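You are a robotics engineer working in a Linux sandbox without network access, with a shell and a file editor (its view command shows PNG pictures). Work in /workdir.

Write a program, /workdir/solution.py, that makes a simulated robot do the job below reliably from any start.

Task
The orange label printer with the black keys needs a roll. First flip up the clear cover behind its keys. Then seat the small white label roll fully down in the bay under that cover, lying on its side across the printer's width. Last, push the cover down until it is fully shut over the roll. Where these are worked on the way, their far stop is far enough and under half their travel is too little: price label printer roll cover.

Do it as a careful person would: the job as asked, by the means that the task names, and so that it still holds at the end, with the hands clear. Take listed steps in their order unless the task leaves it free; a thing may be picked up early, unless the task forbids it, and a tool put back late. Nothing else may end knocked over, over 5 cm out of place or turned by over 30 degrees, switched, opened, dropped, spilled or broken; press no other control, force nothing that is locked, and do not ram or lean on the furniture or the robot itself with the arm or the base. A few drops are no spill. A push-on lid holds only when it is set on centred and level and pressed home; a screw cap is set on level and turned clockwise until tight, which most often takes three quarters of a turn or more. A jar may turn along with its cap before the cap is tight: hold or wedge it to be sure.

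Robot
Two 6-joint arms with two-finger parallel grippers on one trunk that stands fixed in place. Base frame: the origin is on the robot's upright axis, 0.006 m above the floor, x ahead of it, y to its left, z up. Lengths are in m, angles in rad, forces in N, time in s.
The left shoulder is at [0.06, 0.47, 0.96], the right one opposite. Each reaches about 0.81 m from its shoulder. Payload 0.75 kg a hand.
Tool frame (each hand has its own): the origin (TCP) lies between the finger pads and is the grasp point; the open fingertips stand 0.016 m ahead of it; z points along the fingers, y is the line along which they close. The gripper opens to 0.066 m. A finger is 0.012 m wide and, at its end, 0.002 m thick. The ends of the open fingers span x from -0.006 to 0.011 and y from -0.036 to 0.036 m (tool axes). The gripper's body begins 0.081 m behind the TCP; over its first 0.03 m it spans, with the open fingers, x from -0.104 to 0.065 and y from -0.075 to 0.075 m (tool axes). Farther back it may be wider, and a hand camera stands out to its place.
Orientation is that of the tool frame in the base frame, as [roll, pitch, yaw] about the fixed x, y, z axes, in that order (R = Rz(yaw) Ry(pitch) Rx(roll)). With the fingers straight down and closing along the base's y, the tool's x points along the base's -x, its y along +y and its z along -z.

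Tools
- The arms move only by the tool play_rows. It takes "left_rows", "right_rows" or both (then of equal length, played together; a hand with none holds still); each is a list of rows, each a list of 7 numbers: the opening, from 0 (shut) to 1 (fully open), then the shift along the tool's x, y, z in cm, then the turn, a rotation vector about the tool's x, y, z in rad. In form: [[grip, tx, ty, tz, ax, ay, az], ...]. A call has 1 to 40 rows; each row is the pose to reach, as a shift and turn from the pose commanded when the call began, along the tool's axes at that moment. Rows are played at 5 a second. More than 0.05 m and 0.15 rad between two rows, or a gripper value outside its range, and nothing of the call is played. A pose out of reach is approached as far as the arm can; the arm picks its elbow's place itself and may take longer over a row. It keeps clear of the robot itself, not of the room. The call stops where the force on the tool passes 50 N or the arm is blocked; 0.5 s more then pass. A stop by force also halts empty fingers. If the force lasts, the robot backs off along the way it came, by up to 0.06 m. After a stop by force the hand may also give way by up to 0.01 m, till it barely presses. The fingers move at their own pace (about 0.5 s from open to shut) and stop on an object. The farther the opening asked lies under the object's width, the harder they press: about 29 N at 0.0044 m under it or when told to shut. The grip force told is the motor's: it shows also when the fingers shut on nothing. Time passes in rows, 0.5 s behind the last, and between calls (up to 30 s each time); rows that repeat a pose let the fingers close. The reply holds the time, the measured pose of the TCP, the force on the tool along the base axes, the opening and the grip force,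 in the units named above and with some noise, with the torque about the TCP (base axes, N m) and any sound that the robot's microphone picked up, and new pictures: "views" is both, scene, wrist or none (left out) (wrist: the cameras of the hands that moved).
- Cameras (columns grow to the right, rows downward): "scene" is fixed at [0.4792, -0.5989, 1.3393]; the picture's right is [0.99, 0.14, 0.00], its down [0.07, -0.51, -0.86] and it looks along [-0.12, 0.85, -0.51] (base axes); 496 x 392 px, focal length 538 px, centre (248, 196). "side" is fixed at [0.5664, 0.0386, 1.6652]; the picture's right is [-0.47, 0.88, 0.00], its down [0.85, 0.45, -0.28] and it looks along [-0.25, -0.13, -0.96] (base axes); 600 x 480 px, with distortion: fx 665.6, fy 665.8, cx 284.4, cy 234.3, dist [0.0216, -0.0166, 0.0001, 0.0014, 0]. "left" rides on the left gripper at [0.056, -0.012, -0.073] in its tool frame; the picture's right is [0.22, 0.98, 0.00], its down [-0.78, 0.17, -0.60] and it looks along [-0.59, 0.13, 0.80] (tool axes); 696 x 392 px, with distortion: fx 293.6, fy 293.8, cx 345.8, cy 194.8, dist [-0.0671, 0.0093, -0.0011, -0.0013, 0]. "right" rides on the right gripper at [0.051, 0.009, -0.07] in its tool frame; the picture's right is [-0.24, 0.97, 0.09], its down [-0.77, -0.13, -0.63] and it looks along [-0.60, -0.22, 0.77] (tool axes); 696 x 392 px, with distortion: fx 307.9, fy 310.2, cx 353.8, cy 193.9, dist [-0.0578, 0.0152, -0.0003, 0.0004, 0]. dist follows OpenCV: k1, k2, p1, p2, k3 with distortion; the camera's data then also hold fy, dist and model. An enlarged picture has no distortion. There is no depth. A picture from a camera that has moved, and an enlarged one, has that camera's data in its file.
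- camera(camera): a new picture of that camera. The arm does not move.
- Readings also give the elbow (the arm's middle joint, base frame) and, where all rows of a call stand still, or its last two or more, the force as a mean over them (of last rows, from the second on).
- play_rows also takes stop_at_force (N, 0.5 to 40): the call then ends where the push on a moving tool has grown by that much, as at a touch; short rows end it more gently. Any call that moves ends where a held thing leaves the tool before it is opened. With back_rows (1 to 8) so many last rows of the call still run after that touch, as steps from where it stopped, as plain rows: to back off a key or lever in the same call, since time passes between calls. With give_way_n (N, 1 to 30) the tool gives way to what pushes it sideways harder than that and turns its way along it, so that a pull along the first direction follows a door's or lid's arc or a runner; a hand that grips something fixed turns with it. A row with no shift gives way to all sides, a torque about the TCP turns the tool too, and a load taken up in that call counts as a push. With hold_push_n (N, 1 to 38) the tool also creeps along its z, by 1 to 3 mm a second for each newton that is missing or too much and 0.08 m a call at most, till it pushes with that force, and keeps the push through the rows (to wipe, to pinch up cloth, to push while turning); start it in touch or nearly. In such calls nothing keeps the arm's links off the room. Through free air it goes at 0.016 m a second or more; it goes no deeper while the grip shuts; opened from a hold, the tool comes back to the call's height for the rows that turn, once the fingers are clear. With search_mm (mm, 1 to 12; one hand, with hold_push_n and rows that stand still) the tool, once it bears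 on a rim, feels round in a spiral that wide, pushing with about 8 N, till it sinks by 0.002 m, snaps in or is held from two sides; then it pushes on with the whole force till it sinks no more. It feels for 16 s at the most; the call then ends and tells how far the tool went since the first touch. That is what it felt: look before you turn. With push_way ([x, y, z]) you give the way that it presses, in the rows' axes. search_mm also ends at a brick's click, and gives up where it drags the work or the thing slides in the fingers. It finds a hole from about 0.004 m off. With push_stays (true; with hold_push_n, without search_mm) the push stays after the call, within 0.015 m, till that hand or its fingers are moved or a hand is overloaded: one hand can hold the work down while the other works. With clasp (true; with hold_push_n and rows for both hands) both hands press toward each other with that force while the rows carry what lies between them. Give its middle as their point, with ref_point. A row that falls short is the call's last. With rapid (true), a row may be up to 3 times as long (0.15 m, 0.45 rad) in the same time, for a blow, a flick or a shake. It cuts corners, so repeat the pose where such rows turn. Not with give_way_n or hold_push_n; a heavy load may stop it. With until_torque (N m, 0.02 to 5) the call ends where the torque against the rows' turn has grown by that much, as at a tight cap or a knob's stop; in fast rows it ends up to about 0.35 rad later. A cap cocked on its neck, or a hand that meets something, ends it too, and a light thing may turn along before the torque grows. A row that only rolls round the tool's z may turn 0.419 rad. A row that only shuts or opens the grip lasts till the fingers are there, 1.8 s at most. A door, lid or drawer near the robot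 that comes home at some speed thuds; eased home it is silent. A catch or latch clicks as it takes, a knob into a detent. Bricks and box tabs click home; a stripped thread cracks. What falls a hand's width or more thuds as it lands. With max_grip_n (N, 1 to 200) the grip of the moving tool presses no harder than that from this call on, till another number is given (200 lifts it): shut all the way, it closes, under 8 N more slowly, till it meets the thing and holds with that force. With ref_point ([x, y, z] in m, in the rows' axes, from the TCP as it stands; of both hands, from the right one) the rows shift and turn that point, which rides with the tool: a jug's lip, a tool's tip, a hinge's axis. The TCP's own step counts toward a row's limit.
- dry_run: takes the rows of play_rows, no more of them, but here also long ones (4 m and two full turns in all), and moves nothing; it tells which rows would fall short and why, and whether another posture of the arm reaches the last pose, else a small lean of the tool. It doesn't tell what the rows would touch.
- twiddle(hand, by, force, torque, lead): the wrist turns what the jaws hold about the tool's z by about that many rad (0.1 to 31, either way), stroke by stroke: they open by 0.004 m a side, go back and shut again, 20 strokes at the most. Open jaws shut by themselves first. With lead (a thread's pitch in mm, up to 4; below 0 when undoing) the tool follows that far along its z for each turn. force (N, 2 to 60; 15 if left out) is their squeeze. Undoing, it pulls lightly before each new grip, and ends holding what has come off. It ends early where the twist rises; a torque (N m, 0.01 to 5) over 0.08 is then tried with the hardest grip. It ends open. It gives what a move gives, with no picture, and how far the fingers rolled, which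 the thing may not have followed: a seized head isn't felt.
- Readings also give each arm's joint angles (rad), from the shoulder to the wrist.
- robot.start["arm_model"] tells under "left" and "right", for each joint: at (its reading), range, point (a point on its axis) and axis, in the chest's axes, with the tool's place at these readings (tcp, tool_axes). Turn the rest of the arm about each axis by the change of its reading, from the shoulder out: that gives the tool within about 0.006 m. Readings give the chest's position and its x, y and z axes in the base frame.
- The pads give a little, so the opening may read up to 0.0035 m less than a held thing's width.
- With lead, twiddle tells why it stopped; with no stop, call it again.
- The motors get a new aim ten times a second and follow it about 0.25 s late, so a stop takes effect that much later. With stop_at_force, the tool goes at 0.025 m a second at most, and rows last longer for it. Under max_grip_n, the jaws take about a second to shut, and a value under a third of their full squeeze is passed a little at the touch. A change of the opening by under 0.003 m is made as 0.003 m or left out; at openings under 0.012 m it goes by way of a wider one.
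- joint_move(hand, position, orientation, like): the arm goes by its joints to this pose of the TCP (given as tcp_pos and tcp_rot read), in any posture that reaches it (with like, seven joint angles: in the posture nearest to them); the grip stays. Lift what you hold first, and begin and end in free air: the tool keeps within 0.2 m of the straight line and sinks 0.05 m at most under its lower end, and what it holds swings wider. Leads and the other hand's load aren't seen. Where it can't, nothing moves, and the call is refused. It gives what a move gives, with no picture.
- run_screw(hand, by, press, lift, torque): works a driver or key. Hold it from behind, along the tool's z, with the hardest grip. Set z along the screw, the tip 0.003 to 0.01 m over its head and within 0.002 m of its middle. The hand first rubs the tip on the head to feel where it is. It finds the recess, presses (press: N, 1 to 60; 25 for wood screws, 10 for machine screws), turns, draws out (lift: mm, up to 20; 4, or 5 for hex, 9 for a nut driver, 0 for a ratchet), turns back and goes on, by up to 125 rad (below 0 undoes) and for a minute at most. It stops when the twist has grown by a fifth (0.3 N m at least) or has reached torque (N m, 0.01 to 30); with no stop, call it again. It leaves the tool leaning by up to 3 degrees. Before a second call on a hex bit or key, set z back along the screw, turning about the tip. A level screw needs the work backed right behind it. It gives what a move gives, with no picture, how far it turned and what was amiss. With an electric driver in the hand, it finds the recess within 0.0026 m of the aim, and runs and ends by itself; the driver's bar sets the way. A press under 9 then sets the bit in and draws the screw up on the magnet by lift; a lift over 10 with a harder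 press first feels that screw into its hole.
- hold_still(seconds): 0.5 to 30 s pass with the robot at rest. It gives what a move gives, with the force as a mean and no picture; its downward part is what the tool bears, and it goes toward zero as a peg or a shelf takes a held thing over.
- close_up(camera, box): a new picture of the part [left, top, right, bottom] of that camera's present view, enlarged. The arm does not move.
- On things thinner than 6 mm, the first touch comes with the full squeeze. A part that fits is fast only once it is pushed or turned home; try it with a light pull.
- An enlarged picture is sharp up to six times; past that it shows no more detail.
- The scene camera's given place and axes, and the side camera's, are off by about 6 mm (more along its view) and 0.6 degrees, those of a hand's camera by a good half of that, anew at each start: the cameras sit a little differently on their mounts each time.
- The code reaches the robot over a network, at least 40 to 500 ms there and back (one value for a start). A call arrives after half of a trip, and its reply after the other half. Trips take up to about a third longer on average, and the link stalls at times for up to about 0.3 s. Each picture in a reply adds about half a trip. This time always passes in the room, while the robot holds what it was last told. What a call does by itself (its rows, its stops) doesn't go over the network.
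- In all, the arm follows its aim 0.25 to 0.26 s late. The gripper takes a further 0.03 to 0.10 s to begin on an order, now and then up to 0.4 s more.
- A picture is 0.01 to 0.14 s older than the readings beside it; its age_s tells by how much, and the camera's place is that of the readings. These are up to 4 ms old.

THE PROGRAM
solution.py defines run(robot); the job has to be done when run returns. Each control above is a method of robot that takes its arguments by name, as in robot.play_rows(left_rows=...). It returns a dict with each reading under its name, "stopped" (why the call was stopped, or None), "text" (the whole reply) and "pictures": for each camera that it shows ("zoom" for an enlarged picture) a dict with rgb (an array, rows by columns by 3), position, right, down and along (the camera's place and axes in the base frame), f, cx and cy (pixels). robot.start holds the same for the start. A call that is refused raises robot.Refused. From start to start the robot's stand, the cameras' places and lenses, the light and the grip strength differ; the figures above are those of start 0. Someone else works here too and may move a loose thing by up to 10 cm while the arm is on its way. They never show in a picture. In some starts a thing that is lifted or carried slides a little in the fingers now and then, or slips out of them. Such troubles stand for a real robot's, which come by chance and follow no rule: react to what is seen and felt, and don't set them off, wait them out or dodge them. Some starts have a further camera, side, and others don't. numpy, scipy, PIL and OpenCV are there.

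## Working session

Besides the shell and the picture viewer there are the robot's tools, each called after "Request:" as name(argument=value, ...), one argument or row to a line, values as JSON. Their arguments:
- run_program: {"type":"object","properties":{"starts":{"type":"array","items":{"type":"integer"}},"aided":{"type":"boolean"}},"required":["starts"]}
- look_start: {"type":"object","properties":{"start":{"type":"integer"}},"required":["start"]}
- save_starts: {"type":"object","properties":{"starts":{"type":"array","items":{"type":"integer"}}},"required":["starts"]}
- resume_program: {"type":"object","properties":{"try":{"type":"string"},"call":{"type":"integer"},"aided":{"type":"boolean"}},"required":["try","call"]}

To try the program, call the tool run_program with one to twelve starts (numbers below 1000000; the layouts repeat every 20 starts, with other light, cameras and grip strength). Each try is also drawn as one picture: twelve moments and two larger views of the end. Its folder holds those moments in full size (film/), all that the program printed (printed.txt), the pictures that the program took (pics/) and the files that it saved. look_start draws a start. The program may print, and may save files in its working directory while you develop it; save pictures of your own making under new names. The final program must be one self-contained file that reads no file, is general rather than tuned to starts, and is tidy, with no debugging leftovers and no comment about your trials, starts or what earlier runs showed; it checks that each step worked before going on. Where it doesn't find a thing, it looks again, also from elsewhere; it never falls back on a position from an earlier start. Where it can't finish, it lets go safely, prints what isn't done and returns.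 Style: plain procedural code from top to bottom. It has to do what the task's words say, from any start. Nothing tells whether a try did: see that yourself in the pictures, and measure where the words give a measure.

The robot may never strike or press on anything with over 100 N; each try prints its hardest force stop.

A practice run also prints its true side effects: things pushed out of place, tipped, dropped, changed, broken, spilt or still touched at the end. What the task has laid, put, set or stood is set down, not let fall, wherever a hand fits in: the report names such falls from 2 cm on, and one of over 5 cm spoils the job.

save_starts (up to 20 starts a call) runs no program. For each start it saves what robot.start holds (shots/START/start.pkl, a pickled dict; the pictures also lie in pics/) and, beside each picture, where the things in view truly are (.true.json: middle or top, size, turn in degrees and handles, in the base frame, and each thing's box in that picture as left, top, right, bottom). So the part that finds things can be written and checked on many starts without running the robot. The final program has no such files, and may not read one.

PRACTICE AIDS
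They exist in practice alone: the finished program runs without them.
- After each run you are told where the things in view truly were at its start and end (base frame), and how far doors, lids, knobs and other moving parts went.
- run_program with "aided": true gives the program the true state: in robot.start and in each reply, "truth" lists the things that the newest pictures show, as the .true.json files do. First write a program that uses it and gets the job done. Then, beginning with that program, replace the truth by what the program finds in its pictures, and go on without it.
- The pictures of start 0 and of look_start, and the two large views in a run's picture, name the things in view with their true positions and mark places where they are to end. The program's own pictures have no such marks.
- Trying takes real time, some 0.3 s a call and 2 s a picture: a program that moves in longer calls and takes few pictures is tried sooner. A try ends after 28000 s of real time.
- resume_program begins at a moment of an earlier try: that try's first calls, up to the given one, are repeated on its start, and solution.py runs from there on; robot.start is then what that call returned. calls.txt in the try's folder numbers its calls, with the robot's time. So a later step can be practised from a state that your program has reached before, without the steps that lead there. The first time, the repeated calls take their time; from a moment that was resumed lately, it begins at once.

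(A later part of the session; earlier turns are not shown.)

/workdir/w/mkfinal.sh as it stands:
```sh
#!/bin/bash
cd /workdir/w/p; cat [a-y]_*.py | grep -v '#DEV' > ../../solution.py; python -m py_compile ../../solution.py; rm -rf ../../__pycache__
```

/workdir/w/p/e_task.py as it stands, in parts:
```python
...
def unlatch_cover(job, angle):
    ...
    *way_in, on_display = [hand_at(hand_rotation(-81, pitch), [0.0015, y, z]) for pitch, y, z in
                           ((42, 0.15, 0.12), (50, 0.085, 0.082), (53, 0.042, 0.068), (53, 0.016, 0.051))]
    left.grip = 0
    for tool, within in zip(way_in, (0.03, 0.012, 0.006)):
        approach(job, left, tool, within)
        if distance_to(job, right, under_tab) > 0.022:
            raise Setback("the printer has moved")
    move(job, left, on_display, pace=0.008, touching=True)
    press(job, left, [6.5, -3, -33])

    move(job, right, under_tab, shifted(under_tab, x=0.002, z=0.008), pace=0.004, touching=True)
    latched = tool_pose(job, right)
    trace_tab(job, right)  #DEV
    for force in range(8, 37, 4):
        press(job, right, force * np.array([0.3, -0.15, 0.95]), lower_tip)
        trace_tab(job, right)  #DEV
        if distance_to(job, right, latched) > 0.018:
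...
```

Request:
run_program(
  starts=[70031,8162,0,204],
  aided=true,
)

```text
start 70031: the program ran to its end; ended at 195 s after 94 calls; force stops 0; side effects: none; picture: runs/025_start70031/film.png
truly, at the start (base frame, m): price label printer roll cover middle [0.45, 0.005, 0.875], turned to -0.0 degrees (shut 0.0, open 90.0); label roll middle [0.43, 0.146, 0.815], turned -88.0 degrees; label printer's roll bay top [0.454, 0.006, 0.851], turned -88.0 degrees; price label printer nine key middle [0.337, -0.032, 0.833], slid to -0.0 (shut 0.0, open 0.002); price label printer print key middle [0.317, -0.033, 0.829], slid to -0.0 (shut 0.0, open 0.002); price label printer six key middle [0.357, -0.031, 0.838], slid to -0.0 (shut 0.0, open 0.002); price label printer three key middle [0.377, -0.031, 0.843], slid to -0.0 (shut 0.0, open 0.002); price label printer eight key middle [0.336, 0.002, 0.833], slid to -0.0 (shut 0.0, open 0.002); price label printer zero key middle [0.316, 0.001, 0.829], slid to -0.0 (shut 0.0, open 0.002); price label printer five key middle [0.356, 0.003, 0.838], slid to -0.0 (shut 0.0, open 0.002); price label printer two key middle [0.376, 0.003, 0.843], slid to -0.0 (shut 0.0, open 0.002); price label printer one key middle [0.375, 0.037, 0.843], slid to -0.0 (shut 0.0, open 0.002); price label printer four key middle [0.355, 0.037, 0.838], slid to -0.0 (shut 0.0, open 0.002); price label printer seven key middle [0.335, 0.036, 0.833], slid to -0.0 (shut 0.0, open 0.002); price label printer clear key middle [0.315, 0.035, 0.829], slid to -0.0 (shut 0.0, open 0.002); price label printer middle [0.399, 0.004, 0.829], turned -88.0 degrees
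truly, at the end (base frame, m): price label printer roll cover middle [0.459, 0.0, 0.875], turned to -0.0 degrees (shut 0.0, open 90.0); label roll middle [0.464, 0.001, 0.865], turned -177.0 degrees; label printer's roll bay top [0.463, 0.0, 0.851], turned -87.0 degrees; price label printer six key middle [0.367, -0.039, 0.838], slid to -0.0 (shut 0.0, open 0.002); price label printer three key middle [0.387, -0.038, 0.843], slid to -0.0 (shut 0.0, open 0.002); price label printer nine key middle [0.347, -0.04, 0.833], slid to -0.0 (shut 0.0, open 0.002); price label printer four key middle [0.363, 0.029, 0.838], slid to -0.0 (shut 0.0, open 0.002); price label printer one key middle [0.383, 0.03, 0.843], slid to -0.0 (shut 0.0, open 0.002); price label printer print key middle [0.327, -0.041, 0.829], slid to -0.0 (shut 0.0, open 0.002); price label printer seven key middle [0.343, 0.028, 0.833], slid to -0.0 (shut 0.0, open 0.002); price label printer clear key middle [0.323, 0.027, 0.829], slid to -0.0 (shut 0.0, open 0.002); price label printer five key middle [0.365, -0.005, 0.838], slid to -0.0 (shut 0.0, open 0.002); price label printer two key middle [0.385, -0.004, 0.843], slid to -0.0 (shut 0.0, open 0.002); price label printer eight key middle [0.345, -0.006, 0.833], slid to -0.0 (shut 0.0, open 0.002); price label printer zero key middle [0.325, -0.007, 0.829], slid to -0.0 (shut 0.0, open 0.002); price label printer middle [0.408, -0.003, 0.829], turned -87.0 degrees
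truly, parts that move: price label printer roll cover turns from 0 (shut) to 90 (open) degrees: -0 at the start, -0 to 90 on the way, -0 at the end; price label printer nine key slides from 0 (shut) to 2 (open) mm: -0 at the start, -0 to -0 on the way, -0 at the end; price label printer print key slides from 0 (shut) to 2 (open) mm: -0 at the start, -0 to -0 on the way, -0 at the end; price label printer six key slides from 0 (shut) to 2 (open) mm: -0 at the start, -0 to -0 on the way, -0 at the end; price label printer three key slides from 0 (shut) to 2 (open) mm: -0 at the start, -0 to -0 on the way, -0 at the end; price label printer eight key slides from 0 (shut) to 2 (open) mm: -0 at the start, -0 to -0 on the way, -0 at the end; price label printer zero key slides from 0 (shut) to 2 (open) mm: -0 at the start, -0 to -0 on the way, -0 at the end; price label printer five key slides from 0 (shut) to 2 (open) mm: -0 at the start, -0 to -0 on the way, -0 at the end
Done: the roll lies in its bay and the cover is shut.

start 8162: the program ran to its end; ended at 187 s after 84 calls; force stops 0; side effects: none; picture: runs/025_start8162/film.png
truly, at the start (base frame, m): price label printer roll cover middle [0.488, -0.014, 0.878], turned to -0.0 degrees (shut 0.0, open 90.0); label roll middle [0.472, 0.127, 0.818], turned -90.0 degrees; label printer's roll bay top [0.492, -0.014, 0.855], turned -90.0 degrees; price label printer nine key middle [0.374, -0.048, 0.837], slid to -0.0 (shut 0.0, open 0.002); price label printer print key middle [0.354, -0.048, 0.832], slid to -0.0 (shut 0.0, open 0.002); price label printer six key middle [0.394, -0.048, 0.841], slid to -0.0 (shut 0.0, open 0.002); price label printer three key middle [0.414,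 -0.048, 0.846], slid to -0.0 (shut 0.0, open 0.002); price label printer eight key middle [0.374, -0.014, 0.837], slid to -0.0 (shut 0.0, open 0.002); price label printer zero key middle [0.354, -0.014, 0.832], slid to -0.0 (shut 0.0, open 0.002); price label printer five key middle [0.394, -0.014, 0.841], slid to -0.0 (shut 0.0, open 0.002); price label printer two key middle [0.414, -0.014, 0.846], slid to -0.0 (shut 0.0, open 0.002); price label printer seven key middle [0.374, 0.02, 0.837], slid to -0.0 (shut 0.0, open 0.002); price label printer clear key middle [0.354, 0.02, 0.832], slid to -0.0 (shut 0.0, open 0.002); price label printer four key middle [0.394, 0.02, 0.841], slid to -0.0 (shut 0.0, open 0.002); price label printer one key middle [0.414, 0.02, 0.846], slid to -0.0 (shut 0.0, open 0.002); price label printer middle [0.437, -0.014, 0.832], turned -90.0 degrees
truly, at the end (base frame, m): price label printer roll cover middle [0.491, -0.014, 0.878], turned to -0.0 degrees (shut 0.0, open 90.0); label roll middle [0.496, -0.014, 0.868], turned 1.0 degrees; label printer's roll bay top [0.495, -0.014, 0.855], turned -89.0 degrees; price label printer six key middle [0.398, -0.05, 0.841], slid to -0.0 (shut 0.0, open 0.002); price label printer three key middle [0.418, -0.05, 0.846], slid to -0.0 (shut 0.0, open 0.002); price label printer nine key middle [0.378, -0.05, 0.837], slid to -0.0 (shut 0.0, open 0.002); price label printer four key middle [0.397, 0.018, 0.841], slid to -0.0 (shut 0.0, open 0.002); price label printer one key middle [0.417, 0.018, 0.846], slid to -0.0 (shut 0.0, open 0.002); price label printer seven key middle [0.377, 0.018, 0.837], slid to -0.0 (shut 0.0, open 0.002); price label printer print key middle [0.358, -0.051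, 0.832], slid to -0.0 (shut 0.0, open 0.002); price label printer clear key middle [0.357, 0.017, 0.832], slid to -0.0 (shut 0.0, open 0.002); price label printer five key middle [0.397, -0.016, 0.841], slid to -0.0 (shut 0.0, open 0.002); price label printer two key middle [0.417, -0.016, 0.846], slid to -0.0 (shut 0.0, open 0.002); price label printer eight key middle [0.377, -0.016, 0.837], slid to -0.0 (shut 0.0, open 0.002); price label printer zero key middle [0.357, -0.017, 0.832], slid to -0.0 (shut 0.0, open 0.002); price label printer middle [0.44, -0.015, 0.832], turned -89.0 degrees
truly, parts that move: price label printer roll cover turns from 0 (shut) to 90 (open) degrees: -0 at the start, -0 to 90 on the way, -0 at the end; price label printer nine key slides from 0 (shut) to 2 (open) mm: -0 at the start, -0 to -0 on the way, -0 at the end; price label printer print key slides from 0 (shut) to 2 (open) mm: -0 at the start, -0 to -0 on the way, -0 at the end; price label printer six key slides from 0 (shut) to 2 (open) mm: -0 at the start, -0 to -0 on the way, -0 at the end; price label printer three key slides from 0 (shut) to 2 (open) mm: -0 at the start, -0 to -0 on the way, -0 at the end; price label printer eight key slides from 0 (shut) to 2 (open) mm: -0 at the start, -0 to -0 on the way, -0 at the end; price label printer zero key slides from 0 (shut) to 2 (open) mm: -0 at the start, -0 to -0 on the way, -0 at the end; price label printer five key slides from 0 (shut) to 2 (open) mm: -0 at the start, -0 to -0 on the way, -0 at the end
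Done: the roll lies in its bay and the cover is shut.

start 0: the program ran to its end; ended at 154 s after 85 calls; force stops 0; side effects: none; picture: runs/025_start0/film.png
truly, at the start (base frame, m): price label printer roll cover middle [0.515, -0.057, 0.868], turned to -0.0 degrees (shut 0.0, open 90.0); label roll middle [0.492, 0.083, 0.807], turned -87.0 degrees; label printer's roll bay top [0.519, -0.057, 0.844], turned -87.0 degrees; price label printer clear key middle [0.38, -0.03, 0.821], slid to -0.0 (shut 0.0, open 0.002); price label printer seven key middle [0.4, -0.029, 0.826], slid to -0.0 (shut 0.0, open 0.002); price label printer four key middle [0.42, -0.028, 0.831], slid to -0.0 (shut 0.0, open 0.002); price label printer one key middle [0.44, -0.027, 0.836], slid to -0.0 (shut 0.0, open 0.002); price label printer zero key middle [0.381, -0.064, 0.821], slid to -0.0 (shut 0.0, open 0.002); price label printer eight key middle [0.401, -0.063, 0.826], slid to -0.0 (shut 0.0, open 0.002); price label printer print key middle [0.383, -0.098, 0.821], slid to -0.0 (shut 0.0, open 0.002); price label printer five key middle [0.421, -0.062, 0.831], slid to -0.0 (shut 0.0, open 0.002); price label printer nine key middle [0.403, -0.097, 0.826], slid to -0.0 (shut 0.0, open 0.002); price label printer two key middle [0.441, -0.061, 0.836], slid to -0.0 (shut 0.0, open 0.002); price label printer six key middle [0.423, -0.096, 0.831], slid to -0.0 (shut 0.0, open 0.002); price label printer three key middle [0.443, -0.095, 0.836], slid to -0.0 (shut 0.0, open 0.002); price label printer middle [0.464, -0.06, 0.821], turned -87.0 degrees
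truly, at the end (base frame, m): price label printer roll cover middle [0.515, -0.058, 0.868], turned to -0.0 degrees (shut 0.0, open 90.0); label roll middle [0.519, -0.059, 0.858], turned 3.0 degrees; label printer's roll bay top [0.519, -0.058, 0.844], turned -87.0 degrees; price label printer six key middle [0.423, -0.098, 0.831], slid to -0.0 (shut 0.0, open 0.002); price label printer three key middle [0.443, -0.097, 0.836], slid to -0.0 (shut 0.0, open 0.002); price label printer nine key middle [0.403, -0.099, 0.826], slid to -0.0 (shut 0.0, open 0.002); price label printer one key middle [0.439, -0.029, 0.836], slid to -0.0 (shut 0.0, open 0.002); price label printer four key middle [0.419, -0.03, 0.831], slid to -0.0 (shut 0.0, open 0.002); price label printer seven key middle [0.399, -0.031, 0.826], slid to -0.0 (shut 0.0, open 0.002); price label printer print key middle [0.383, -0.1, 0.821], slid to -0.0 (shut 0.0, open 0.002); price label printer clear key middle [0.379, -0.032, 0.821], slid to -0.0 (shut 0.0, open 0.002); price label printer five key middle [0.421, -0.064, 0.831], slid to -0.0 (shut 0.0, open 0.002); price label printer two key middle [0.441, -0.063, 0.836], slid to -0.0 (shut 0.0, open 0.002); price label printer eight key middle [0.401, -0.065, 0.826], slid to -0.0 (shut 0.0, open 0.002); price label printer zero key middle [0.381, -0.066, 0.821], slid to -0.0 (shut 0.0, open 0.002); price label printer middle [0.464, -0.061, 0.821], turned -87.0 degrees
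truly, parts that move: price label printer roll cover turns from 0 (shut) to 90 (open) degrees: -0 at the start, -0 to 90 on the way, -0 at the end; price label printer clear key slides from 0 (shut) to 2 (open) mm: -0 at the start, -0 to -0 on the way, -0 at the end; price label printer seven key slides from 0 (shut) to 2 (open) mm: -0 at the start, -0 to -0 on the way, -0 at the end; price label printer four key slides from 0 (shut) to 2 (open) mm: -0 at the start, -0 to -0 on the way, -0 at the end; price label printer one key slides from 0 (shut) to 2 (open) mm: -0 at the start, -0 to -0 on the way, -0 at the end; price label printer zero key slides from 0 (shut) to 2 (open) mm: -0 at the start, -0 to -0 on the way, -0 at the end; price label printer eight key slides from 0 (shut) to 2 (open) mm: -0 at the start, -0 to -0 on the way, -0 at the end; price label printer print key slides from 0 (shut) to 2 (open) mm: -0 at the start, -0 to -0 on the way, -0 at the end
Done: the roll lies in its bay and the cover is shut.

start 204: the program ran to its end; ended at 146 s after 83 calls; force stops 0; side effects: none; picture: runs/025_start204/film.png
truly, at the start (base frame, m): price label printer roll cover middle [0.459, 0.005, 0.867], turned to -0.0 degrees (shut 0.0, open 90.0); label roll middle [0.433, 0.144, 0.807], turned -86.0 degrees; label printer's roll bay top [0.463, 0.005, 0.843], turned -86.0 degrees; price label printer six key middle [0.368, -0.036, 0.83], slid to -0.0 (shut 0.0, open 0.002); price label printer three key middle [0.388, -0.034, 0.835], slid to -0.0 (shut 0.0, open 0.002); price label printer nine key middle [0.348, -0.037, 0.825], slid to -0.0 (shut 0.0, open 0.002); price label printer print key middle [0.328, -0.039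, 0.821], slid to -0.0 (shut 0.0, open 0.002); price label printer one key middle [0.383, 0.033, 0.835], slid to -0.0 (shut 0.0, open 0.002); price label printer four key middle [0.363, 0.032, 0.83], slid to -0.0 (shut 0.0, open 0.002); price label printer five key middle [0.365, -0.002, 0.83], slid to -0.0 (shut 0.0, open 0.002); price label printer two key middle [0.385, -0.001, 0.835], slid to -0.0 (shut 0.0, open 0.002); price label printer eight key middle [0.345, -0.003, 0.825], slid to -0.0 (shut 0.0, open 0.002); price label printer seven key middle [0.343, 0.031, 0.825], slid to -0.0 (shut 0.0, open 0.002); price label printer zero key middle [0.325, -0.005, 0.821], slid to -0.0 (shut 0.0, open 0.002); price label printer clear key middle [0.323, 0.029, 0.821], slid to -0.0 (shut 0.0, open 0.002); price label printer middle [0.408, 0.001, 0.821], turned -86.0 degrees
truly, at the end (base frame, m): price label printer roll cover middle [0.463, 0.006, 0.867], turned to -0.0 degrees (shut 0.0, open 90.0); label roll middle [0.469, 0.004, 0.857], turned 5.0 degrees; label printer's roll bay top [0.468, 0.006, 0.843], turned -85.0 degrees; price label printer six key middle [0.373, -0.037, 0.83], slid to -0.0 (shut 0.0, open 0.002); price label printer four key middle [0.367, 0.031, 0.83], slid to -0.0 (shut 0.0, open 0.002); price label printer three key middle [0.393, -0.035, 0.835], slid to -0.0 (shut 0.0, open 0.002); price label printer one key middle [0.387, 0.033, 0.835], slid to -0.0 (shut 0.0, open 0.002); price label printer nine key middle [0.353, -0.038, 0.825], slid to -0.0 (shut 0.0, open 0.002); price label printer seven key middle [0.347, 0.029, 0.825], slid to -0.0 (shut 0.0, open 0.002); price label printer print key middle [0.333, -0.04, 0.821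], slid to -0.0 (shut 0.0, open 0.002); price label printer clear key middle [0.327, 0.028, 0.821], slid to -0.0 (shut 0.0, open 0.002); price label printer five key middle [0.37, -0.003, 0.83], slid to -0.0 (shut 0.0, open 0.002); price label printer two key middle [0.39, -0.001, 0.835], slid to -0.0 (shut 0.0, open 0.002); price label printer eight key middle [0.35, -0.005, 0.825], slid to -0.0 (shut 0.0, open 0.002); price label printer zero key middle [0.33, -0.006, 0.821], slid to -0.0 (shut 0.0, open 0.002); price label printer middle [0.413, 0.001, 0.821], turned -85.0 degrees
truly, parts that move: price label printer roll cover turns from 0 (shut) to 90 (open) degrees: -0 at the start, -0 to 89.9 on the way, -0 at the end; price label printer six key slides from 0 (shut) to 2 (open) mm: -0 at the start, -0 to -0 on the way, -0 at the end; price label printer three key slides from 0 (shut) to 2 (open) mm: -0 at the start, -0 to -0 on the way, -0 at the end; price label printer nine key slides from 0 (shut) to 2 (open) mm: -0 at the start, -0 to -0 on the way, -0 at the end; price label printer print key slides from 0 (shut) to 2 (open) mm: -0 at the start, -0 to -0 on the way, -0 at the end; price label printer one key slides from 0 (shut) to 2 (open) mm: -0 at the start, -0 to -0 on the way, -0 at the end; price label printer four key slides from 0 (shut) to 2 (open) mm: -0 at the start, -0 to -0 on the way, -0 at the end; price label printer five key slides from 0 (shut) to 2 (open) mm: -0 at the start, -0 to -0 on the way, -0 at the end
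Done: the roll lies in its bay and the cover is shut.
```

```bash
cd /workdir && for s in 70031 8162 0 204; do echo "=== $s"; grep -m1 true runs/025_start$s/out.txt; awk '/unlatch\/m l/{n++} n==1' runs/025_start$s/out.txt | cut -c1-130; grep -E "tab |SETBACK" runs/025_start$s/out.txt | tr '\n' ';'; echo; done
```

```text
=== 70031
  3       true ((0 (0.494 0.007 0.853)) (0.43 0.146 0.815))
 20 unlatch/m l (2 14 52) err (0.2 -1.7 1.4) ++-+-- (0 -1 -9 16 2 -20) F (-10 11 6) 0
 21 unlatch/p l (10 16 53) err (6.8 1.3 1.1) 000000 (-8 73 39 -66 -112 0) F (-1 -8 31) 0
 22 unlatch/m r (33 -4 101) err (-2 -0.9 -4.6) ---+-- (-6 -44 -14 -2 1 -6) F (-3 -1 -10) 0.066
 24 unlatch/p r (38 -7 107) err (4.6 -3.2 5.4) 000000 (-6 -19 -12 -18 50 -1) F (3 5 -10) 0.0661
 25       true ((0.2 (0.501 0.002 0.853)) (0.43 0.146 0.815))
 26 unlatch/p r (47 -12 128) err (8 -3.8 19.6) 000000 (-10 -28 -18 -28 76 -1) F (0 3 -8) 0.066
 27       true ((19.8 (0.501 0.001 0.853)) (0.43 0.146 0.815))
 28 unlatch/m r (56 -5 137) err (-1.6 -2 -5.2) ---+-- (-5 -44 -18 2 -3 -12) F (-1 0 -9) 0.066
 29       true ((23.9 (0.501 0.001 0.853)) (0.43 0.146 0.815))
  7 tab -0.1 0.91 1; 33 tab 24.7 0.83 1; 42 tab 87.1 0.87 0.93; 51 tab 91.2 0.9 1; 79 tab 90.3 0.89 0.95; 93 tab -0.1 0.93 1;
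=== 8162
  3       true ((0 (0.532 -0.014 0.857)) (0.472 0.127 0.818))
 21 unlatch/m l (2 15 52) err (0.2 -0.8 1.3) ++-+-+ (3 -3 -12 0 -7 6) F (-12 11 6) 0
 22 unlatch/p l (6 15 53) err (3.9 -0.4 0.7) 000000 (-8 79 42 -86 -79 0) F (6 -11 32) 0
 23 unlatch/m r (33 -1 100) err (-2.6 1.6 -5.7) ---+-- (-7 -48 -16 6 1 -12) F (-3 -1 -9) 0.066
 25 unlatch/p r (33 0 107) err (0.1 1 6.9) 000000 (-6 -19 -12 -17 50 -1) F (-5 -4 -8) 0.066
 26       true ((0.1 (0.534 -0.014 0.857)) (0.472 0.127 0.818))
 27 unlatch/p r (43 -5 129) err (9.2 -4.4 20.2) 000000 (-10 -28 -18 -27 76 -1) F (-1 0 -8) 0.066
 28       true ((21 (0.535 -0.014 0.857)) (0.472 0.127 0.818))
 29 unlatch/m r (58 -1 142) err (-1.8 1.7 -1.8) ---+-- (-8 -44 -13 1 -5 -10) F (-4 -2 -9) 0.066
 30       true ((35 (0.535 -0.014 0.857)) (0.472 0.127 0.818))
  8 tab 0 0.93 1; 34 tab 36.2 0.84 1; 43 tab 91 0.92 1; 71 tab 90.8 0.92 1; 83 tab 0 0.95 0.98;
=== 0
  3       true ((0 (0.559 -0.055 0.846)) (0.492 0.083 0.807))
 20 unlatch/m l (1 16 52) err (-0.2 0.2 1) ++---+ (2 -2 -12 5 -9 1) F (-11 12 6) 0
 21 unlatch/p l (-1 14 50) err (-2.4 -2 -1.6) 000000 (-10 85 46 -82 -45 0) F (7 -12 30) 0
 22 unlatch/m r (33 -2 103) err (-2.3 1.3 -3.2) ---+-- (-8 -46 -15 0 -2 -7) F (-4 -2 -11) 0.066
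 24 unlatch/p r (38 -3 114) err (4.5 -1.4 10.4) 000000 (-6 -19 -13 -8 55 -1) F (-6 -3 -5) 0.066
 25       true ((9.3 (0.562 -0.055 0.846)) (0.492 0.083 0.807))
 26 unlatch/p r (48 -8 138) err (9.4 -4.3 22.3) 000000 (-9 -29 -20 -13 84 -1) F (-1 -1 -8) 0.066
 27       true ((24.5 (0.562 -0.055 0.846)) (0.492 0.083 0.807))
 28 unlatch/m r (61 -5 145) err (1 -1.6 1) ---+-- (0 -38 -12 -5 5 3) F (-5 -4 -8) 0.066
 29       true ((33.7 (0.562 -0.055 0.846)) (0.492 0.083 0.807))
  7 tab -0.1 0.98 1; 33 tab 34.5 0.91 1; 42 tab 91.1 0.97 1; 70 tab 90.6 0.96 1; 84 tab 0 0.98 1;
=== 204
  3       true ((0 (0.503 0.008 0.845)) (0.433 0.144 0.807))
 20 unlatch/m l (2 15 52) err (0.5 -1.2 0.8) ++-+-- (2 -5 -14 -8 -3 10) F (-12 11 6) 0
 21 unlatch/p l (10 17 53) err (6.9 2 1.3) 000000 (-9 75 40 -63 -114 0) F (3 -10 33) 0
 22 unlatch/m r (34 -2 105) err (-1.7 0.6 -1.4) ---+-- (-5 -43 -15 0 -3 -10) F (-1 1 -9) 0.066
 23       true ((0 (0.504 0.008 0.845)) (0.433 0.144 0.807))
 24 unlatch/p r (39 -4 116) err (4.8 -1.2 10.9) 000000 (-6 -19 -12 -15 52 -1) F (-2 3 -6) 0.066
 25       true ((8.7 (0.506 0.008 0.845)) (0.433 0.144 0.807))
 26 unlatch/p r (49 -10 138) err (9.2 -5.5 20.4) 000000 (-10 -28 -19 -24 79 -1) F (0 1 -9) 0.066
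 27       true ((24.2 (0.506 0.008 0.845)) (0.433 0.144 0.807))
 28 unlatch/m r (60 -3 143) err (-0.7 0.4 -1) ---+-- (-2 -42 -16 8 0 -12) F (-2 -2 -7) 0.066
 29       true ((31.6 (0.506 0.008 0.845)) (0.433 0.144 0.807))
  7 tab 0 0.98 1; 33 tab 32.6 0.95 1; 42 tab 90.6 0.87 0.87; 71 tab 90.2 0.88 0.9; 82 tab -0.1 0.97 1;
```

```bash
cd /workdir && sed -i 's/press(job, left, \[6.5, -3, -33\])/press(job, left, [8, -3.5, -33])/' w/p/e_task.py && grep -n "press(job, left" w/p/e_task.py && grep -n "^KEYPAD_SLOPE\|KEYPAD_SLOPE =" w/p/a_head.py; bash w/mkdev.sh && echo ok
```

```text
22:    press(job, left, [8, -3.5, -33])
19:KEYPAD_SLOPE = 0.235
ok
```

Request:
run_program(
  starts=[0,31400,904574,70031],
  aided=true,
)

```text
start 0: the program ran to its end; ended at 154 s after 85 calls; force stops 0; side effects: none; picture: runs/026_start0/film.png
truly, at the start (base frame, m): price label printer roll cover middle [0.515, -0.057, 0.868], turned to -0.0 degrees (shut 0.0, open 90.0); label roll middle [0.492, 0.083, 0.807], turned -87.0 degrees; label printer's roll bay top [0.519, -0.057, 0.844], turned -87.0 degrees; price label printer clear key middle [0.38, -0.03, 0.821], slid to -0.0 (shut 0.0, open 0.002); price label printer seven key middle [0.4, -0.029, 0.826], slid to -0.0 (shut 0.0, open 0.002); price label printer four key middle [0.42, -0.028, 0.831], slid to -0.0 (shut 0.0, open 0.002); price label printer one key middle [0.44, -0.027, 0.836], slid to -0.0 (shut 0.0, open 0.002); price label printer zero key middle [0.381, -0.064, 0.821], slid to -0.0 (shut 0.0, open 0.002); price label printer eight key middle [0.401, -0.063, 0.826], slid to -0.0 (shut 0.0, open 0.002); price label printer print key middle [0.383, -0.098, 0.821], slid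 to -0.0 (shut 0.0, open 0.002); price label printer five key middle [0.421, -0.062, 0.831], slid to -0.0 (shut 0.0, open 0.002); price label printer nine key middle [0.403, -0.097, 0.826], slid to -0.0 (shut 0.0, open 0.002); price label printer two key middle [0.441, -0.061, 0.836], slid to -0.0 (shut 0.0, open 0.002); price label printer six key middle [0.423, -0.096, 0.831], slid to -0.0 (shut 0.0, open 0.002); price label printer three key middle [0.443, -0.095, 0.836], slid to -0.0 (shut 0.0, open 0.002); price label printer middle [0.464, -0.06, 0.821], turned -87.0 degrees
truly, at the end (base frame, m): price label printer roll cover middle [0.514, -0.059, 0.868], turned to -0.0 degrees (shut 0.0, open 90.0); label roll middle [0.519, -0.058, 0.857], turned -177.0 degrees; label printer's roll bay top [0.518, -0.059, 0.844], turned -87.0 degrees; price label printer six key middle [0.422, -0.098, 0.831], slid to -0.0 (shut 0.0, open 0.002); price label printer three key middle [0.442, -0.097, 0.836], slid to -0.0 (shut 0.0, open 0.002); price label printer four key middle [0.418, -0.031, 0.831], slid to -0.0 (shut 0.0, open 0.002); price label printer one key middle [0.438, -0.029, 0.836], slid to -0.0 (shut 0.0, open 0.002); price label printer nine key middle [0.402, -0.1, 0.826], slid to -0.0 (shut 0.0, open 0.002); price label printer seven key middle [0.398, -0.032, 0.826], slid to -0.0 (shut 0.0, open 0.002); price label printer print key middle [0.382, -0.101, 0.821], slid to -0.0 (shut 0.0, open 0.002); price label printer clear key middle [0.378, -0.033, 0.821], slid to -0.0 (shut 0.0, open 0.002); price label printer five key middle [0.42, -0.064, 0.831], slid to -0.0 (shut 0.0, open 0.002); price label printer two key middle [0.44, -0.063, 0.836],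 slid to -0.0 (shut 0.0, open 0.002); price label printer eight key middle [0.4, -0.066, 0.826], slid to -0.0 (shut 0.0, open 0.002); price label printer zero key middle [0.38, -0.067, 0.821], slid to -0.0 (shut 0.0, open 0.002); price label printer middle [0.463, -0.062, 0.821], turned -87.0 degrees
truly, parts that move: price label printer roll cover turns from 0 (shut) to 90 (open) degrees: -0 at the start, -0 to 90 on the way, -0 at the end; price label printer clear key slides from 0 (shut) to 2 (open) mm: -0 at the start, -0 to -0 on the way, -0 at the end; price label printer seven key slides from 0 (shut) to 2 (open) mm: -0 at the start, -0 to -0 on the way, -0 at the end; price label printer four key slides from 0 (shut) to 2 (open) mm: -0 at the start, -0 to -0 on the way, -0 at the end; price label printer one key slides from 0 (shut) to 2 (open) mm: -0 at the start, -0 to -0 on the way, -0 at the end; price label printer zero key slides from 0 (shut) to 2 (open) mm: -0 at the start, -0 to -0 on the way, -0 at the end; price label printer eight key slides from 0 (shut) to 2 (open) mm: -0 at the start, -0 to -0 on the way, -0 at the end; price label printer print key slides from 0 (shut) to 2 (open) mm: -0 at the start, -0 to -0 on the way, -0 at the end
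Done: the roll lies in its bay and the cover is shut.

start 31400: the program ran to its end; ended at 179 s after 86 calls; force stops 0; side effects: none; picture: runs/026_start31400/film.png
truly, at the start (base frame, m): price label printer roll cover middle [0.515, -0.057, 0.868], turned to -0.0 degrees (shut 0.0, open 90.0); label roll middle [0.492, 0.083, 0.807], turned -87.0 degrees; label printer's roll bay top [0.519, -0.057, 0.844], turned -87.0 degrees; price label printer print key middle [0.383, -0.098, 0.821], slid to -0.0 (shut 0.0, open 0.002); price label printer nine key middle [0.403, -0.097, 0.826], slid to -0.0 (shut 0.0, open 0.002); price label printer six key middle [0.423, -0.096, 0.831], slid to -0.0 (shut 0.0, open 0.002); price label printer zero key middle [0.381, -0.064, 0.821], slid to -0.0 (shut 0.0, open 0.002); price label printer eight key middle [0.401, -0.063, 0.826], slid to -0.0 (shut 0.0, open 0.002); price label printer three key middle [0.443, -0.095, 0.836], slid to -0.0 (shut 0.0, open 0.002); price label printer five key middle [0.421, -0.062, 0.831], slid to -0.0 (shut 0.0, open 0.002); price label printer two key middle [0.441, -0.061, 0.836], slid to -0.0 (shut 0.0, open 0.002); price label printer clear key middle [0.38, -0.03, 0.821], slid to -0.0 (shut 0.0, open 0.002); price label printer seven key middle [0.4, -0.029, 0.826], slid to -0.0 (shut 0.0, open 0.002); price label printer four key middle [0.42, -0.028, 0.831], slid to -0.0 (shut 0.0, open 0.002); price label printer one key middle [0.44, -0.027, 0.836], slid to -0.0 (shut 0.0, open 0.002); price label printer middle [0.464, -0.06, 0.821], turned -87.0 degrees
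truly, at the end (base frame, m): price label printer roll cover middle [0.516, -0.057, 0.868], turned to -0.0 degrees (shut 0.0, open 90.0); label roll middle [0.521, -0.056, 0.858], turned 4.0 degrees; label printer's roll bay top [0.521, -0.057, 0.844], turned -86.0 degrees; price label printer six key middle [0.425, -0.097, 0.831], slid to -0.0 (shut 0.0, open 0.002); price label printer three key middle [0.445, -0.096, 0.836], slid to -0.0 (shut 0.0, open 0.002); price label printer four key middle [0.42, -0.029, 0.831], slid to -0.0 (shut 0.0, open 0.002); price label printer one key middle [0.44, -0.028, 0.836], slid to -0.0 (shut 0.0, open 0.002); price label printer nine key middle [0.405, -0.099, 0.826], slid to -0.0 (shut 0.0, open 0.002); price label printer seven key middle [0.401, -0.031, 0.826], slid to -0.0 (shut 0.0, open 0.002); price label printer print key middle [0.385, -0.1, 0.821], slid to -0.0 (shut 0.0, open 0.002); price label printer clear key middle [0.381, -0.032, 0.821], slid to -0.0 (shut 0.0, open 0.002); price label printer five key middle [0.423, -0.063, 0.831], slid to -0.0 (shut 0.0, open 0.002); price label printer two key middle [0.443, -0.062, 0.836], slid to -0.0 (shut 0.0, open 0.002); price label printer eight key middle [0.403, -0.065, 0.826], slid to -0.0 (shut 0.0, open 0.002); price label printer zero key middle [0.383, -0.066, 0.821], slid to -0.0 (shut 0.0, open 0.002); price label printer middle [0.466, -0.061, 0.821], turned -86.0 degrees
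truly, parts that move: price label printer roll cover turns from 0 (shut) to 90 (open) degrees: -0 at the start, -0 to 90 on the way, -0 at the end; price label printer print key slides from 0 (shut) to 2 (open) mm: -0 at the start, -0 to -0 on the way, -0 at the end; price label printer nine key slides from 0 (shut) to 2 (open) mm: -0 at the start, -0 to -0 on the way, -0 at the end; price label printer six key slides from 0 (shut) to 2 (open) mm: -0 at the start, -0 to -0 on the way, -0 at the end; price label printer zero key slides from 0 (shut) to 2 (open) mm: -0 at the start, -0 to -0 on the way, -0 at the end; price label printer eight key slides from 0 (shut) to 2 (open) mm: -0 at the start, -0 to -0 on the way, -0 at the end; price label printer three key slides from 0 (shut) to 2 (open) mm: -0 at the start, -0 to -0 on the way, -0 at the end; price label printer five key slides from 0 (shut) to 2 (open) mm: -0 at the start, -0 to -0 on the way, -0 at the end
Done: the roll lies in its bay and the cover is shut.

start 904574: the program ran to its end; ended at 176 s after 98 calls; force stops 0; side effects: none; picture: runs/026_start904574/film.png
truly, at the start (base frame, m): price label printer roll cover middle [0.5, -0.118, 0.866], turned to -0.0 degrees (shut 0.0, open 90.0); label roll middle [0.496, 0.024, 0.806], turned -95.0 degrees; label printer's roll bay top [0.504, -0.118, 0.842], turned -95.0 degrees; price label printer three key middle [0.423, -0.145, 0.834], slid to -0.0 (shut 0.0, open 0.002); price label printer clear key middle [0.369, -0.072, 0.82], slid to -0.0 (shut 0.0, open 0.002); price label printer six key middle [0.403, -0.144, 0.829], slid to -0.0 (shut 0.0, open 0.002); price label printer seven key middle [0.389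, -0.074, 0.824], slid to -0.0 (shut 0.0, open 0.002); price label printer nine key middle [0.383, -0.142, 0.824], slid to -0.0 (shut 0.0, open 0.002); price label printer four key middle [0.409, -0.076, 0.829], slid to -0.0 (shut 0.0, open 0.002); price label printer print key middle [0.364, -0.14, 0.82], slid to -0.0 (shut 0.0, open 0.002); price label printer zero key middle [0.367, -0.106, 0.82], slid to -0.0 (shut 0.0, open 0.002); price label printer one key middle [0.429, -0.078, 0.834], slid to -0.0 (shut 0.0, open 0.002); price label printer eight key middle [0.386, -0.108, 0.824], slid to -0.0 (shut 0.0, open 0.002); price label printer two key middle [0.426, -0.112, 0.834], slid to -0.0 (shut 0.0, open 0.002); price label printer five key middle [0.406, -0.11, 0.829], slid to -0.0 (shut 0.0, open 0.002); price label printer middle [0.449, -0.114, 0.82], turned -95.0 degrees
truly, at the end (base frame, m): price label printer roll cover middle [0.511, -0.12, 0.866], turned to -0.0 degrees (shut 0.0, open 90.0); label roll middle [0.514, -0.118, 0.856], turned -3.0 degrees; label printer's roll bay top [0.515, -0.12, 0.842], turned -93.0 degrees; price label printer six key middle [0.415, -0.148, 0.829], slid to -0.0 (shut 0.0, open 0.002); price label printer three key middle [0.435, -0.15, 0.834], slid to -0.0 (shut 0.0, open 0.002); price label printer nine key middle [0.395, -0.147, 0.824], slid to -0.0 (shut 0.0, open 0.002); price label printer print key middle [0.375, -0.146, 0.82], slid to -0.0 (shut 0.0, open 0.002); price label printer four key middle [0.419, -0.081, 0.829], slid to -0.0 (shut 0.0, open 0.002); price label printer one key middle [0.439, -0.082, 0.834], slid to -0.0 (shut 0.0, open 0.002); price label printer seven key middle [0.399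, -0.079, 0.824], slid to -0.0 (shut 0.0, open 0.002); price label printer clear key middle [0.379, -0.078, 0.82], slid to -0.0 (shut 0.0, open 0.002); price label printer five key middle [0.417, -0.114, 0.829], slid to -0.0 (shut 0.0, open 0.002); price label printer two key middle [0.437, -0.116, 0.834], slid to -0.0 (shut 0.0, open 0.002); price label printer eight key middle [0.397, -0.113, 0.824], slid to -0.0 (shut 0.0, open 0.002); price label printer zero key middle [0.377, -0.112, 0.82], slid to -0.0 (shut 0.0, open 0.002); price label printer middle [0.46, -0.117, 0.82], turned -93.0 degrees
truly, parts that move: price label printer roll cover turns from 0 (shut) to 90 (open) degrees: -0 at the start, -0 to 90 on the way, -0 at the end; price label printer three key slides from 0 (shut) to 2 (open) mm: -0 at the start, -0 to -0 on the way, -0 at the end; price label printer clear key slides from 0 (shut) to 2 (open) mm: -0 at the start, -0 to -0 on the way, -0 at the end; price label printer six key slides from 0 (shut) to 2 (open) mm: -0 at the start, -0 to -0 on the way, -0 at the end; price label printer seven key slides from 0 (shut) to 2 (open) mm: -0 at the start, -0 to -0 on the way, -0 at the end; price label printer nine key slides from 0 (shut) to 2 (open) mm: -0 at the start, -0 to -0 on the way, -0 at the end; price label printer four key slides from 0 (shut) to 2 (open) mm: -0 at the start, -0 to -0 on the way, -0 at the end; price label printer print key slides from 0 (shut) to 2 (open) mm: -0 at the start, -0 to -0 on the way, -0 at the end
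Done: the roll lies in its bay and the cover is shut.

start 70031: the program ran to its end; ended at 195 s after 94 calls; force stops 0; side effects: none; picture: runs/026_start70031/film.png
truly, at the start (base frame, m): price label printer roll cover middle [0.45, 0.005, 0.875], turned to -0.0 degrees (shut 0.0, open 90.0); label roll middle [0.43, 0.146, 0.815], turned -88.0 degrees; label printer's roll bay top [0.454, 0.006, 0.851], turned -88.0 degrees; price label printer nine key middle [0.337, -0.032, 0.833], slid to -0.0 (shut 0.0, open 0.002); price label printer print key middle [0.317, -0.033, 0.829], slid to -0.0 (shut 0.0, open 0.002); price label printer six key middle [0.357, -0.031, 0.838], slid to -0.0 (shut 0.0, open 0.002); price label printer three key middle [0.377, -0.031, 0.843], slid to -0.0 (shut 0.0, open 0.002); price label printer eight key middle [0.336, 0.002, 0.833], slid to -0.0 (shut 0.0, open 0.002); price label printer zero key middle [0.316, 0.001, 0.829], slid to -0.0 (shut 0.0, open 0.002); price label printer five key middle [0.356, 0.003, 0.838], slid to -0.0 (shut 0.0, open 0.002); price label printer two key middle [0.376, 0.003, 0.843], slid to -0.0 (shut 0.0, open 0.002); price label printer one key middle [0.375, 0.037, 0.843], slid to -0.0 (shut 0.0, open 0.002); price label printer four key middle [0.355, 0.037, 0.838], slid to -0.0 (shut 0.0, open 0.002); price label printer seven key middle [0.335, 0.036, 0.833], slid to -0.0 (shut 0.0, open 0.002); price label printer clear key middle [0.315, 0.035, 0.829], slid to -0.0 (shut 0.0, open 0.002); price label printer middle [0.399, 0.004, 0.829], turned -88.0 degrees
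truly, at the end (base frame, m): price label printer roll cover middle [0.455, 0.003, 0.875], turned to -0.0 degrees (shut 0.0, open 90.0); label roll middle [0.459, 0.003, 0.865], turned 3.0 degrees; label printer's roll bay top [0.459, 0.003, 0.851], turned -87.0 degrees; price label printer six key middle [0.363, -0.036, 0.838], slid to -0.0 (shut 0.0, open 0.002); price label printer three key middle [0.383, -0.035, 0.843], slid to -0.0 (shut 0.0, open 0.002); price label printer nine key middle [0.343, -0.037, 0.833], slid to -0.0 (shut 0.0, open 0.002); price label printer four key middle [0.36, 0.032, 0.838], slid to -0.0 (shut 0.0, open 0.002); price label printer one key middle [0.38, 0.033, 0.843], slid to -0.0 (shut 0.0, open 0.002); price label printer print key middle [0.323, -0.038, 0.829], slid to -0.0 (shut 0.0, open 0.002); price label printer seven key middle [0.34, 0.031, 0.833], slid to -0.0 (shut 0.0, open 0.002); price label printer clear key middle [0.32, 0.03, 0.829], slid to -0.0 (shut 0.0, open 0.002); price label printer five key middle [0.361, -0.002, 0.838], slid to -0.0 (shut 0.0, open 0.002); price label printer two key middle [0.381, -0.001, 0.843], slid to -0.0 (shut 0.0, open 0.002); price label printer eight key middle [0.341, -0.003, 0.833], slid to -0.0 (shut 0.0, open 0.002); price label printer zero key middle [0.321, -0.004, 0.829], slid to -0.0 (shut 0.0, open 0.002); price label printer middle [0.404, 0.0, 0.829], turned -87.0 degrees
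truly, parts that move: price label printer roll cover turns from 0 (shut) to 90 (open) degrees: -0 at the start, -0 to 90 on the way, -0 at the end; price label printer nine key slides from 0 (shut) to 2 (open) mm: -0 at the start, -0 to -0 on the way, -0 at the end; price label printer print key slides from 0 (shut) to 2 (open) mm: -0 at the start, -0 to -0 on the way, -0 at the end; price label printer six key slides from 0 (shut) to 2 (open) mm: -0 at the start, -0 to -0 on the way, -0 at the end; price label printer three key slides from 0 (shut) to 2 (open) mm: -0 at the start, -0 to -0 on the way, -0 at the end; price label printer eight key slides from 0 (shut) to 2 (open) mm: -0 at the start, -0 to -0 on the way, -0 at the end; price label printer zero key slides from 0 (shut) to 2 (open) mm: -0 at the start, -0 to -0 on the way, -0 at the end; price label printer five key slides from 0 (shut) to 2 (open) mm: -0 at the start, -0 to -0 on the way, -0 at the end
Done: the roll lies in its bay and the cover is shut.
```

```bash
cd /workdir && for s in 0 31400 904574 70031; do echo "=== $s"; grep -m1 true runs/026_start$s/out.txt; awk '/unlatch\/m l/{n++} n==1' runs/026_start$s/out.txt | grep -E " l \(|true" | cut -c1-130; grep -E "tab |SETBACK" runs/026_start$s/out.txt | tr '\n' ';'; echo; done
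```

```text
=== 0
  3       true ((0 (0.559 -0.055 0.846)) (0.492 0.083 0.807))
 20 unlatch/m l (1 15 52) err (-0.5 -0.7 0.8) ++---+ (-1 -1 -13 6 0 -4) F (-10 10 7) 0
 21 unlatch/p l (2 15 51) err (0.5 -1.1 -0.9) 000000 (-12 85 45 -79 -52 0) F (4 -9 29) 0
 25       true ((10.4 (0.562 -0.057 0.846)) (0.492 0.083 0.807))
 27       true ((23.8 (0.562 -0.057 0.846)) (0.492 0.083 0.807))
 29       true ((31.8 (0.562 -0.057 0.846)) (0.492 0.083 0.807))
  7 tab 0 0.98 1; 33 tab 32.7 0.94 1; 42 tab 91 0.97 1; 70 tab 90.8 0.96 1; 84 tab 0 0.98 1;
=== 31400
  3       true ((0 (0.559 -0.055 0.846)) (0.492 0.083 0.807))
 20 unlatch/m l (2 17 52) err (0.3 0.6 1) ++---+ (2 -3 -13 5 -6 -7) F (-12 12 6) 0
 21 unlatch/p l (4 17 51) err (1.7 -0.2 -0.8) 000000 (-12 85 45 -81 -54 0) F (3 -8 30) 0
 25       true ((11.6 (0.56 -0.055 0.846)) (0.492 0.083 0.807))
 27       true ((26.5 (0.56 -0.055 0.846)) (0.492 0.083 0.807))
 29       true ((34.9 (0.56 -0.055 0.846)) (0.492 0.083 0.807))
  7 tab 0 0.98 1; 33 tab 35.7 0.94 1; 42 tab 90.8 0.97 1; 70 tab 90.7 0.96 1; 85 tab 0 0.98 0.98;
=== 904574
  3       true ((0 (0.544 -0.122 0.844)) (0.496 0.024 0.806))
 21 unlatch/m l (1 15 52) err (-0.6 -0.7 1.4) ++---+ (2 -6 -6 4 -10 -4) F (-14 16 6) 0
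 22 unlatch/p l (-2 14 51) err (-3.4 -1.7 -0.9) 000000 (-11 90 48 -108 -16 0) F (-1 -8 34) 0
 26       true ((7.3 (0.549 -0.125 0.844)) (0.496 0.024 0.806))
 28       true ((24.6 (0.549 -0.125 0.844)) (0.496 0.024 0.806))
 30       true ((28.8 (0.549 -0.125 0.844)) (0.496 0.024 0.806))
  8 tab 0 0.95 1; 35 tab 29.6 0.88 1; 44 tab 86.5 0.89 0.98; 53 tab 90.3 0.88 0.92; 85 tab 90.5 0.88 0.98; 97 tab 0 0.97 1;
=== 70031
  3       true ((0 (0.494 0.007 0.853)) (0.43 0.146 0.815))
 20 unlatch/m l (1 15 53) err (-0.5 -0.6 1.5) ++-+-- (1 1 -14 10 0 -13) F (-9 10 6) 0
 21 unlatch/p l (11 18 54) err (8.8 2.3 1.4) 000000 (-11 73 37 -62 -120 -1) F (2 -11 31) 0
 25       true ((0.1 (0.499 0.003 0.853)) (0.43 0.146 0.815))
 27       true ((19.4 (0.5 0.003 0.853)) (0.43 0.146 0.815))
 29       true ((25.6 (0.5 0.003 0.853)) (0.43 0.146 0.815))
  7 tab -0.1 0.92 1; 33 tab 26.8 0.85 1; 42 tab 87.1 0.86 0.87; 51 tab 90.9 0.84 0.87; 79 tab 90.2 0.86 0.95; 93 tab -0.1 0.93 1;
```

```bash
cd /workdir && bash w/mkfinal.sh && cp solution.py w/final_v4.py && diff w/final_v3.py solution.py; grep -c -i -E "truth|pickle|imwrite|#DEV|trace" solution.py; for s in 513260 86401 297542 731083 40924 168365 955706 622447 374188 809329 243970 587711 91252 436893 778134 159375 864016 320657 695298 205939; do ls -d runs/*_start$s 2>/dev/null; echo -n "$((s%20)) "; done
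```

```text
807c807
<     press(job, left, [5.5, -2.5, -20])
---
>     press(job, left, [8, -3.5, -33])
812,813d811
<         if force == 16:
<             press(job, left, [9, -4, -33])
1026c1024
<         push_cover_down(job, angle, min(0.003 * attempt, 0.009), min(25 + 5 * attempt, 40))
---
>         push_cover_down(job, angle, min(0.002 * attempt, 0.008), min(30 + 15 * attempt, 55))
0
0 1 2 3 4 5 6 7 8 9 10 11 12 13 14 15 16 17 18 19 
```

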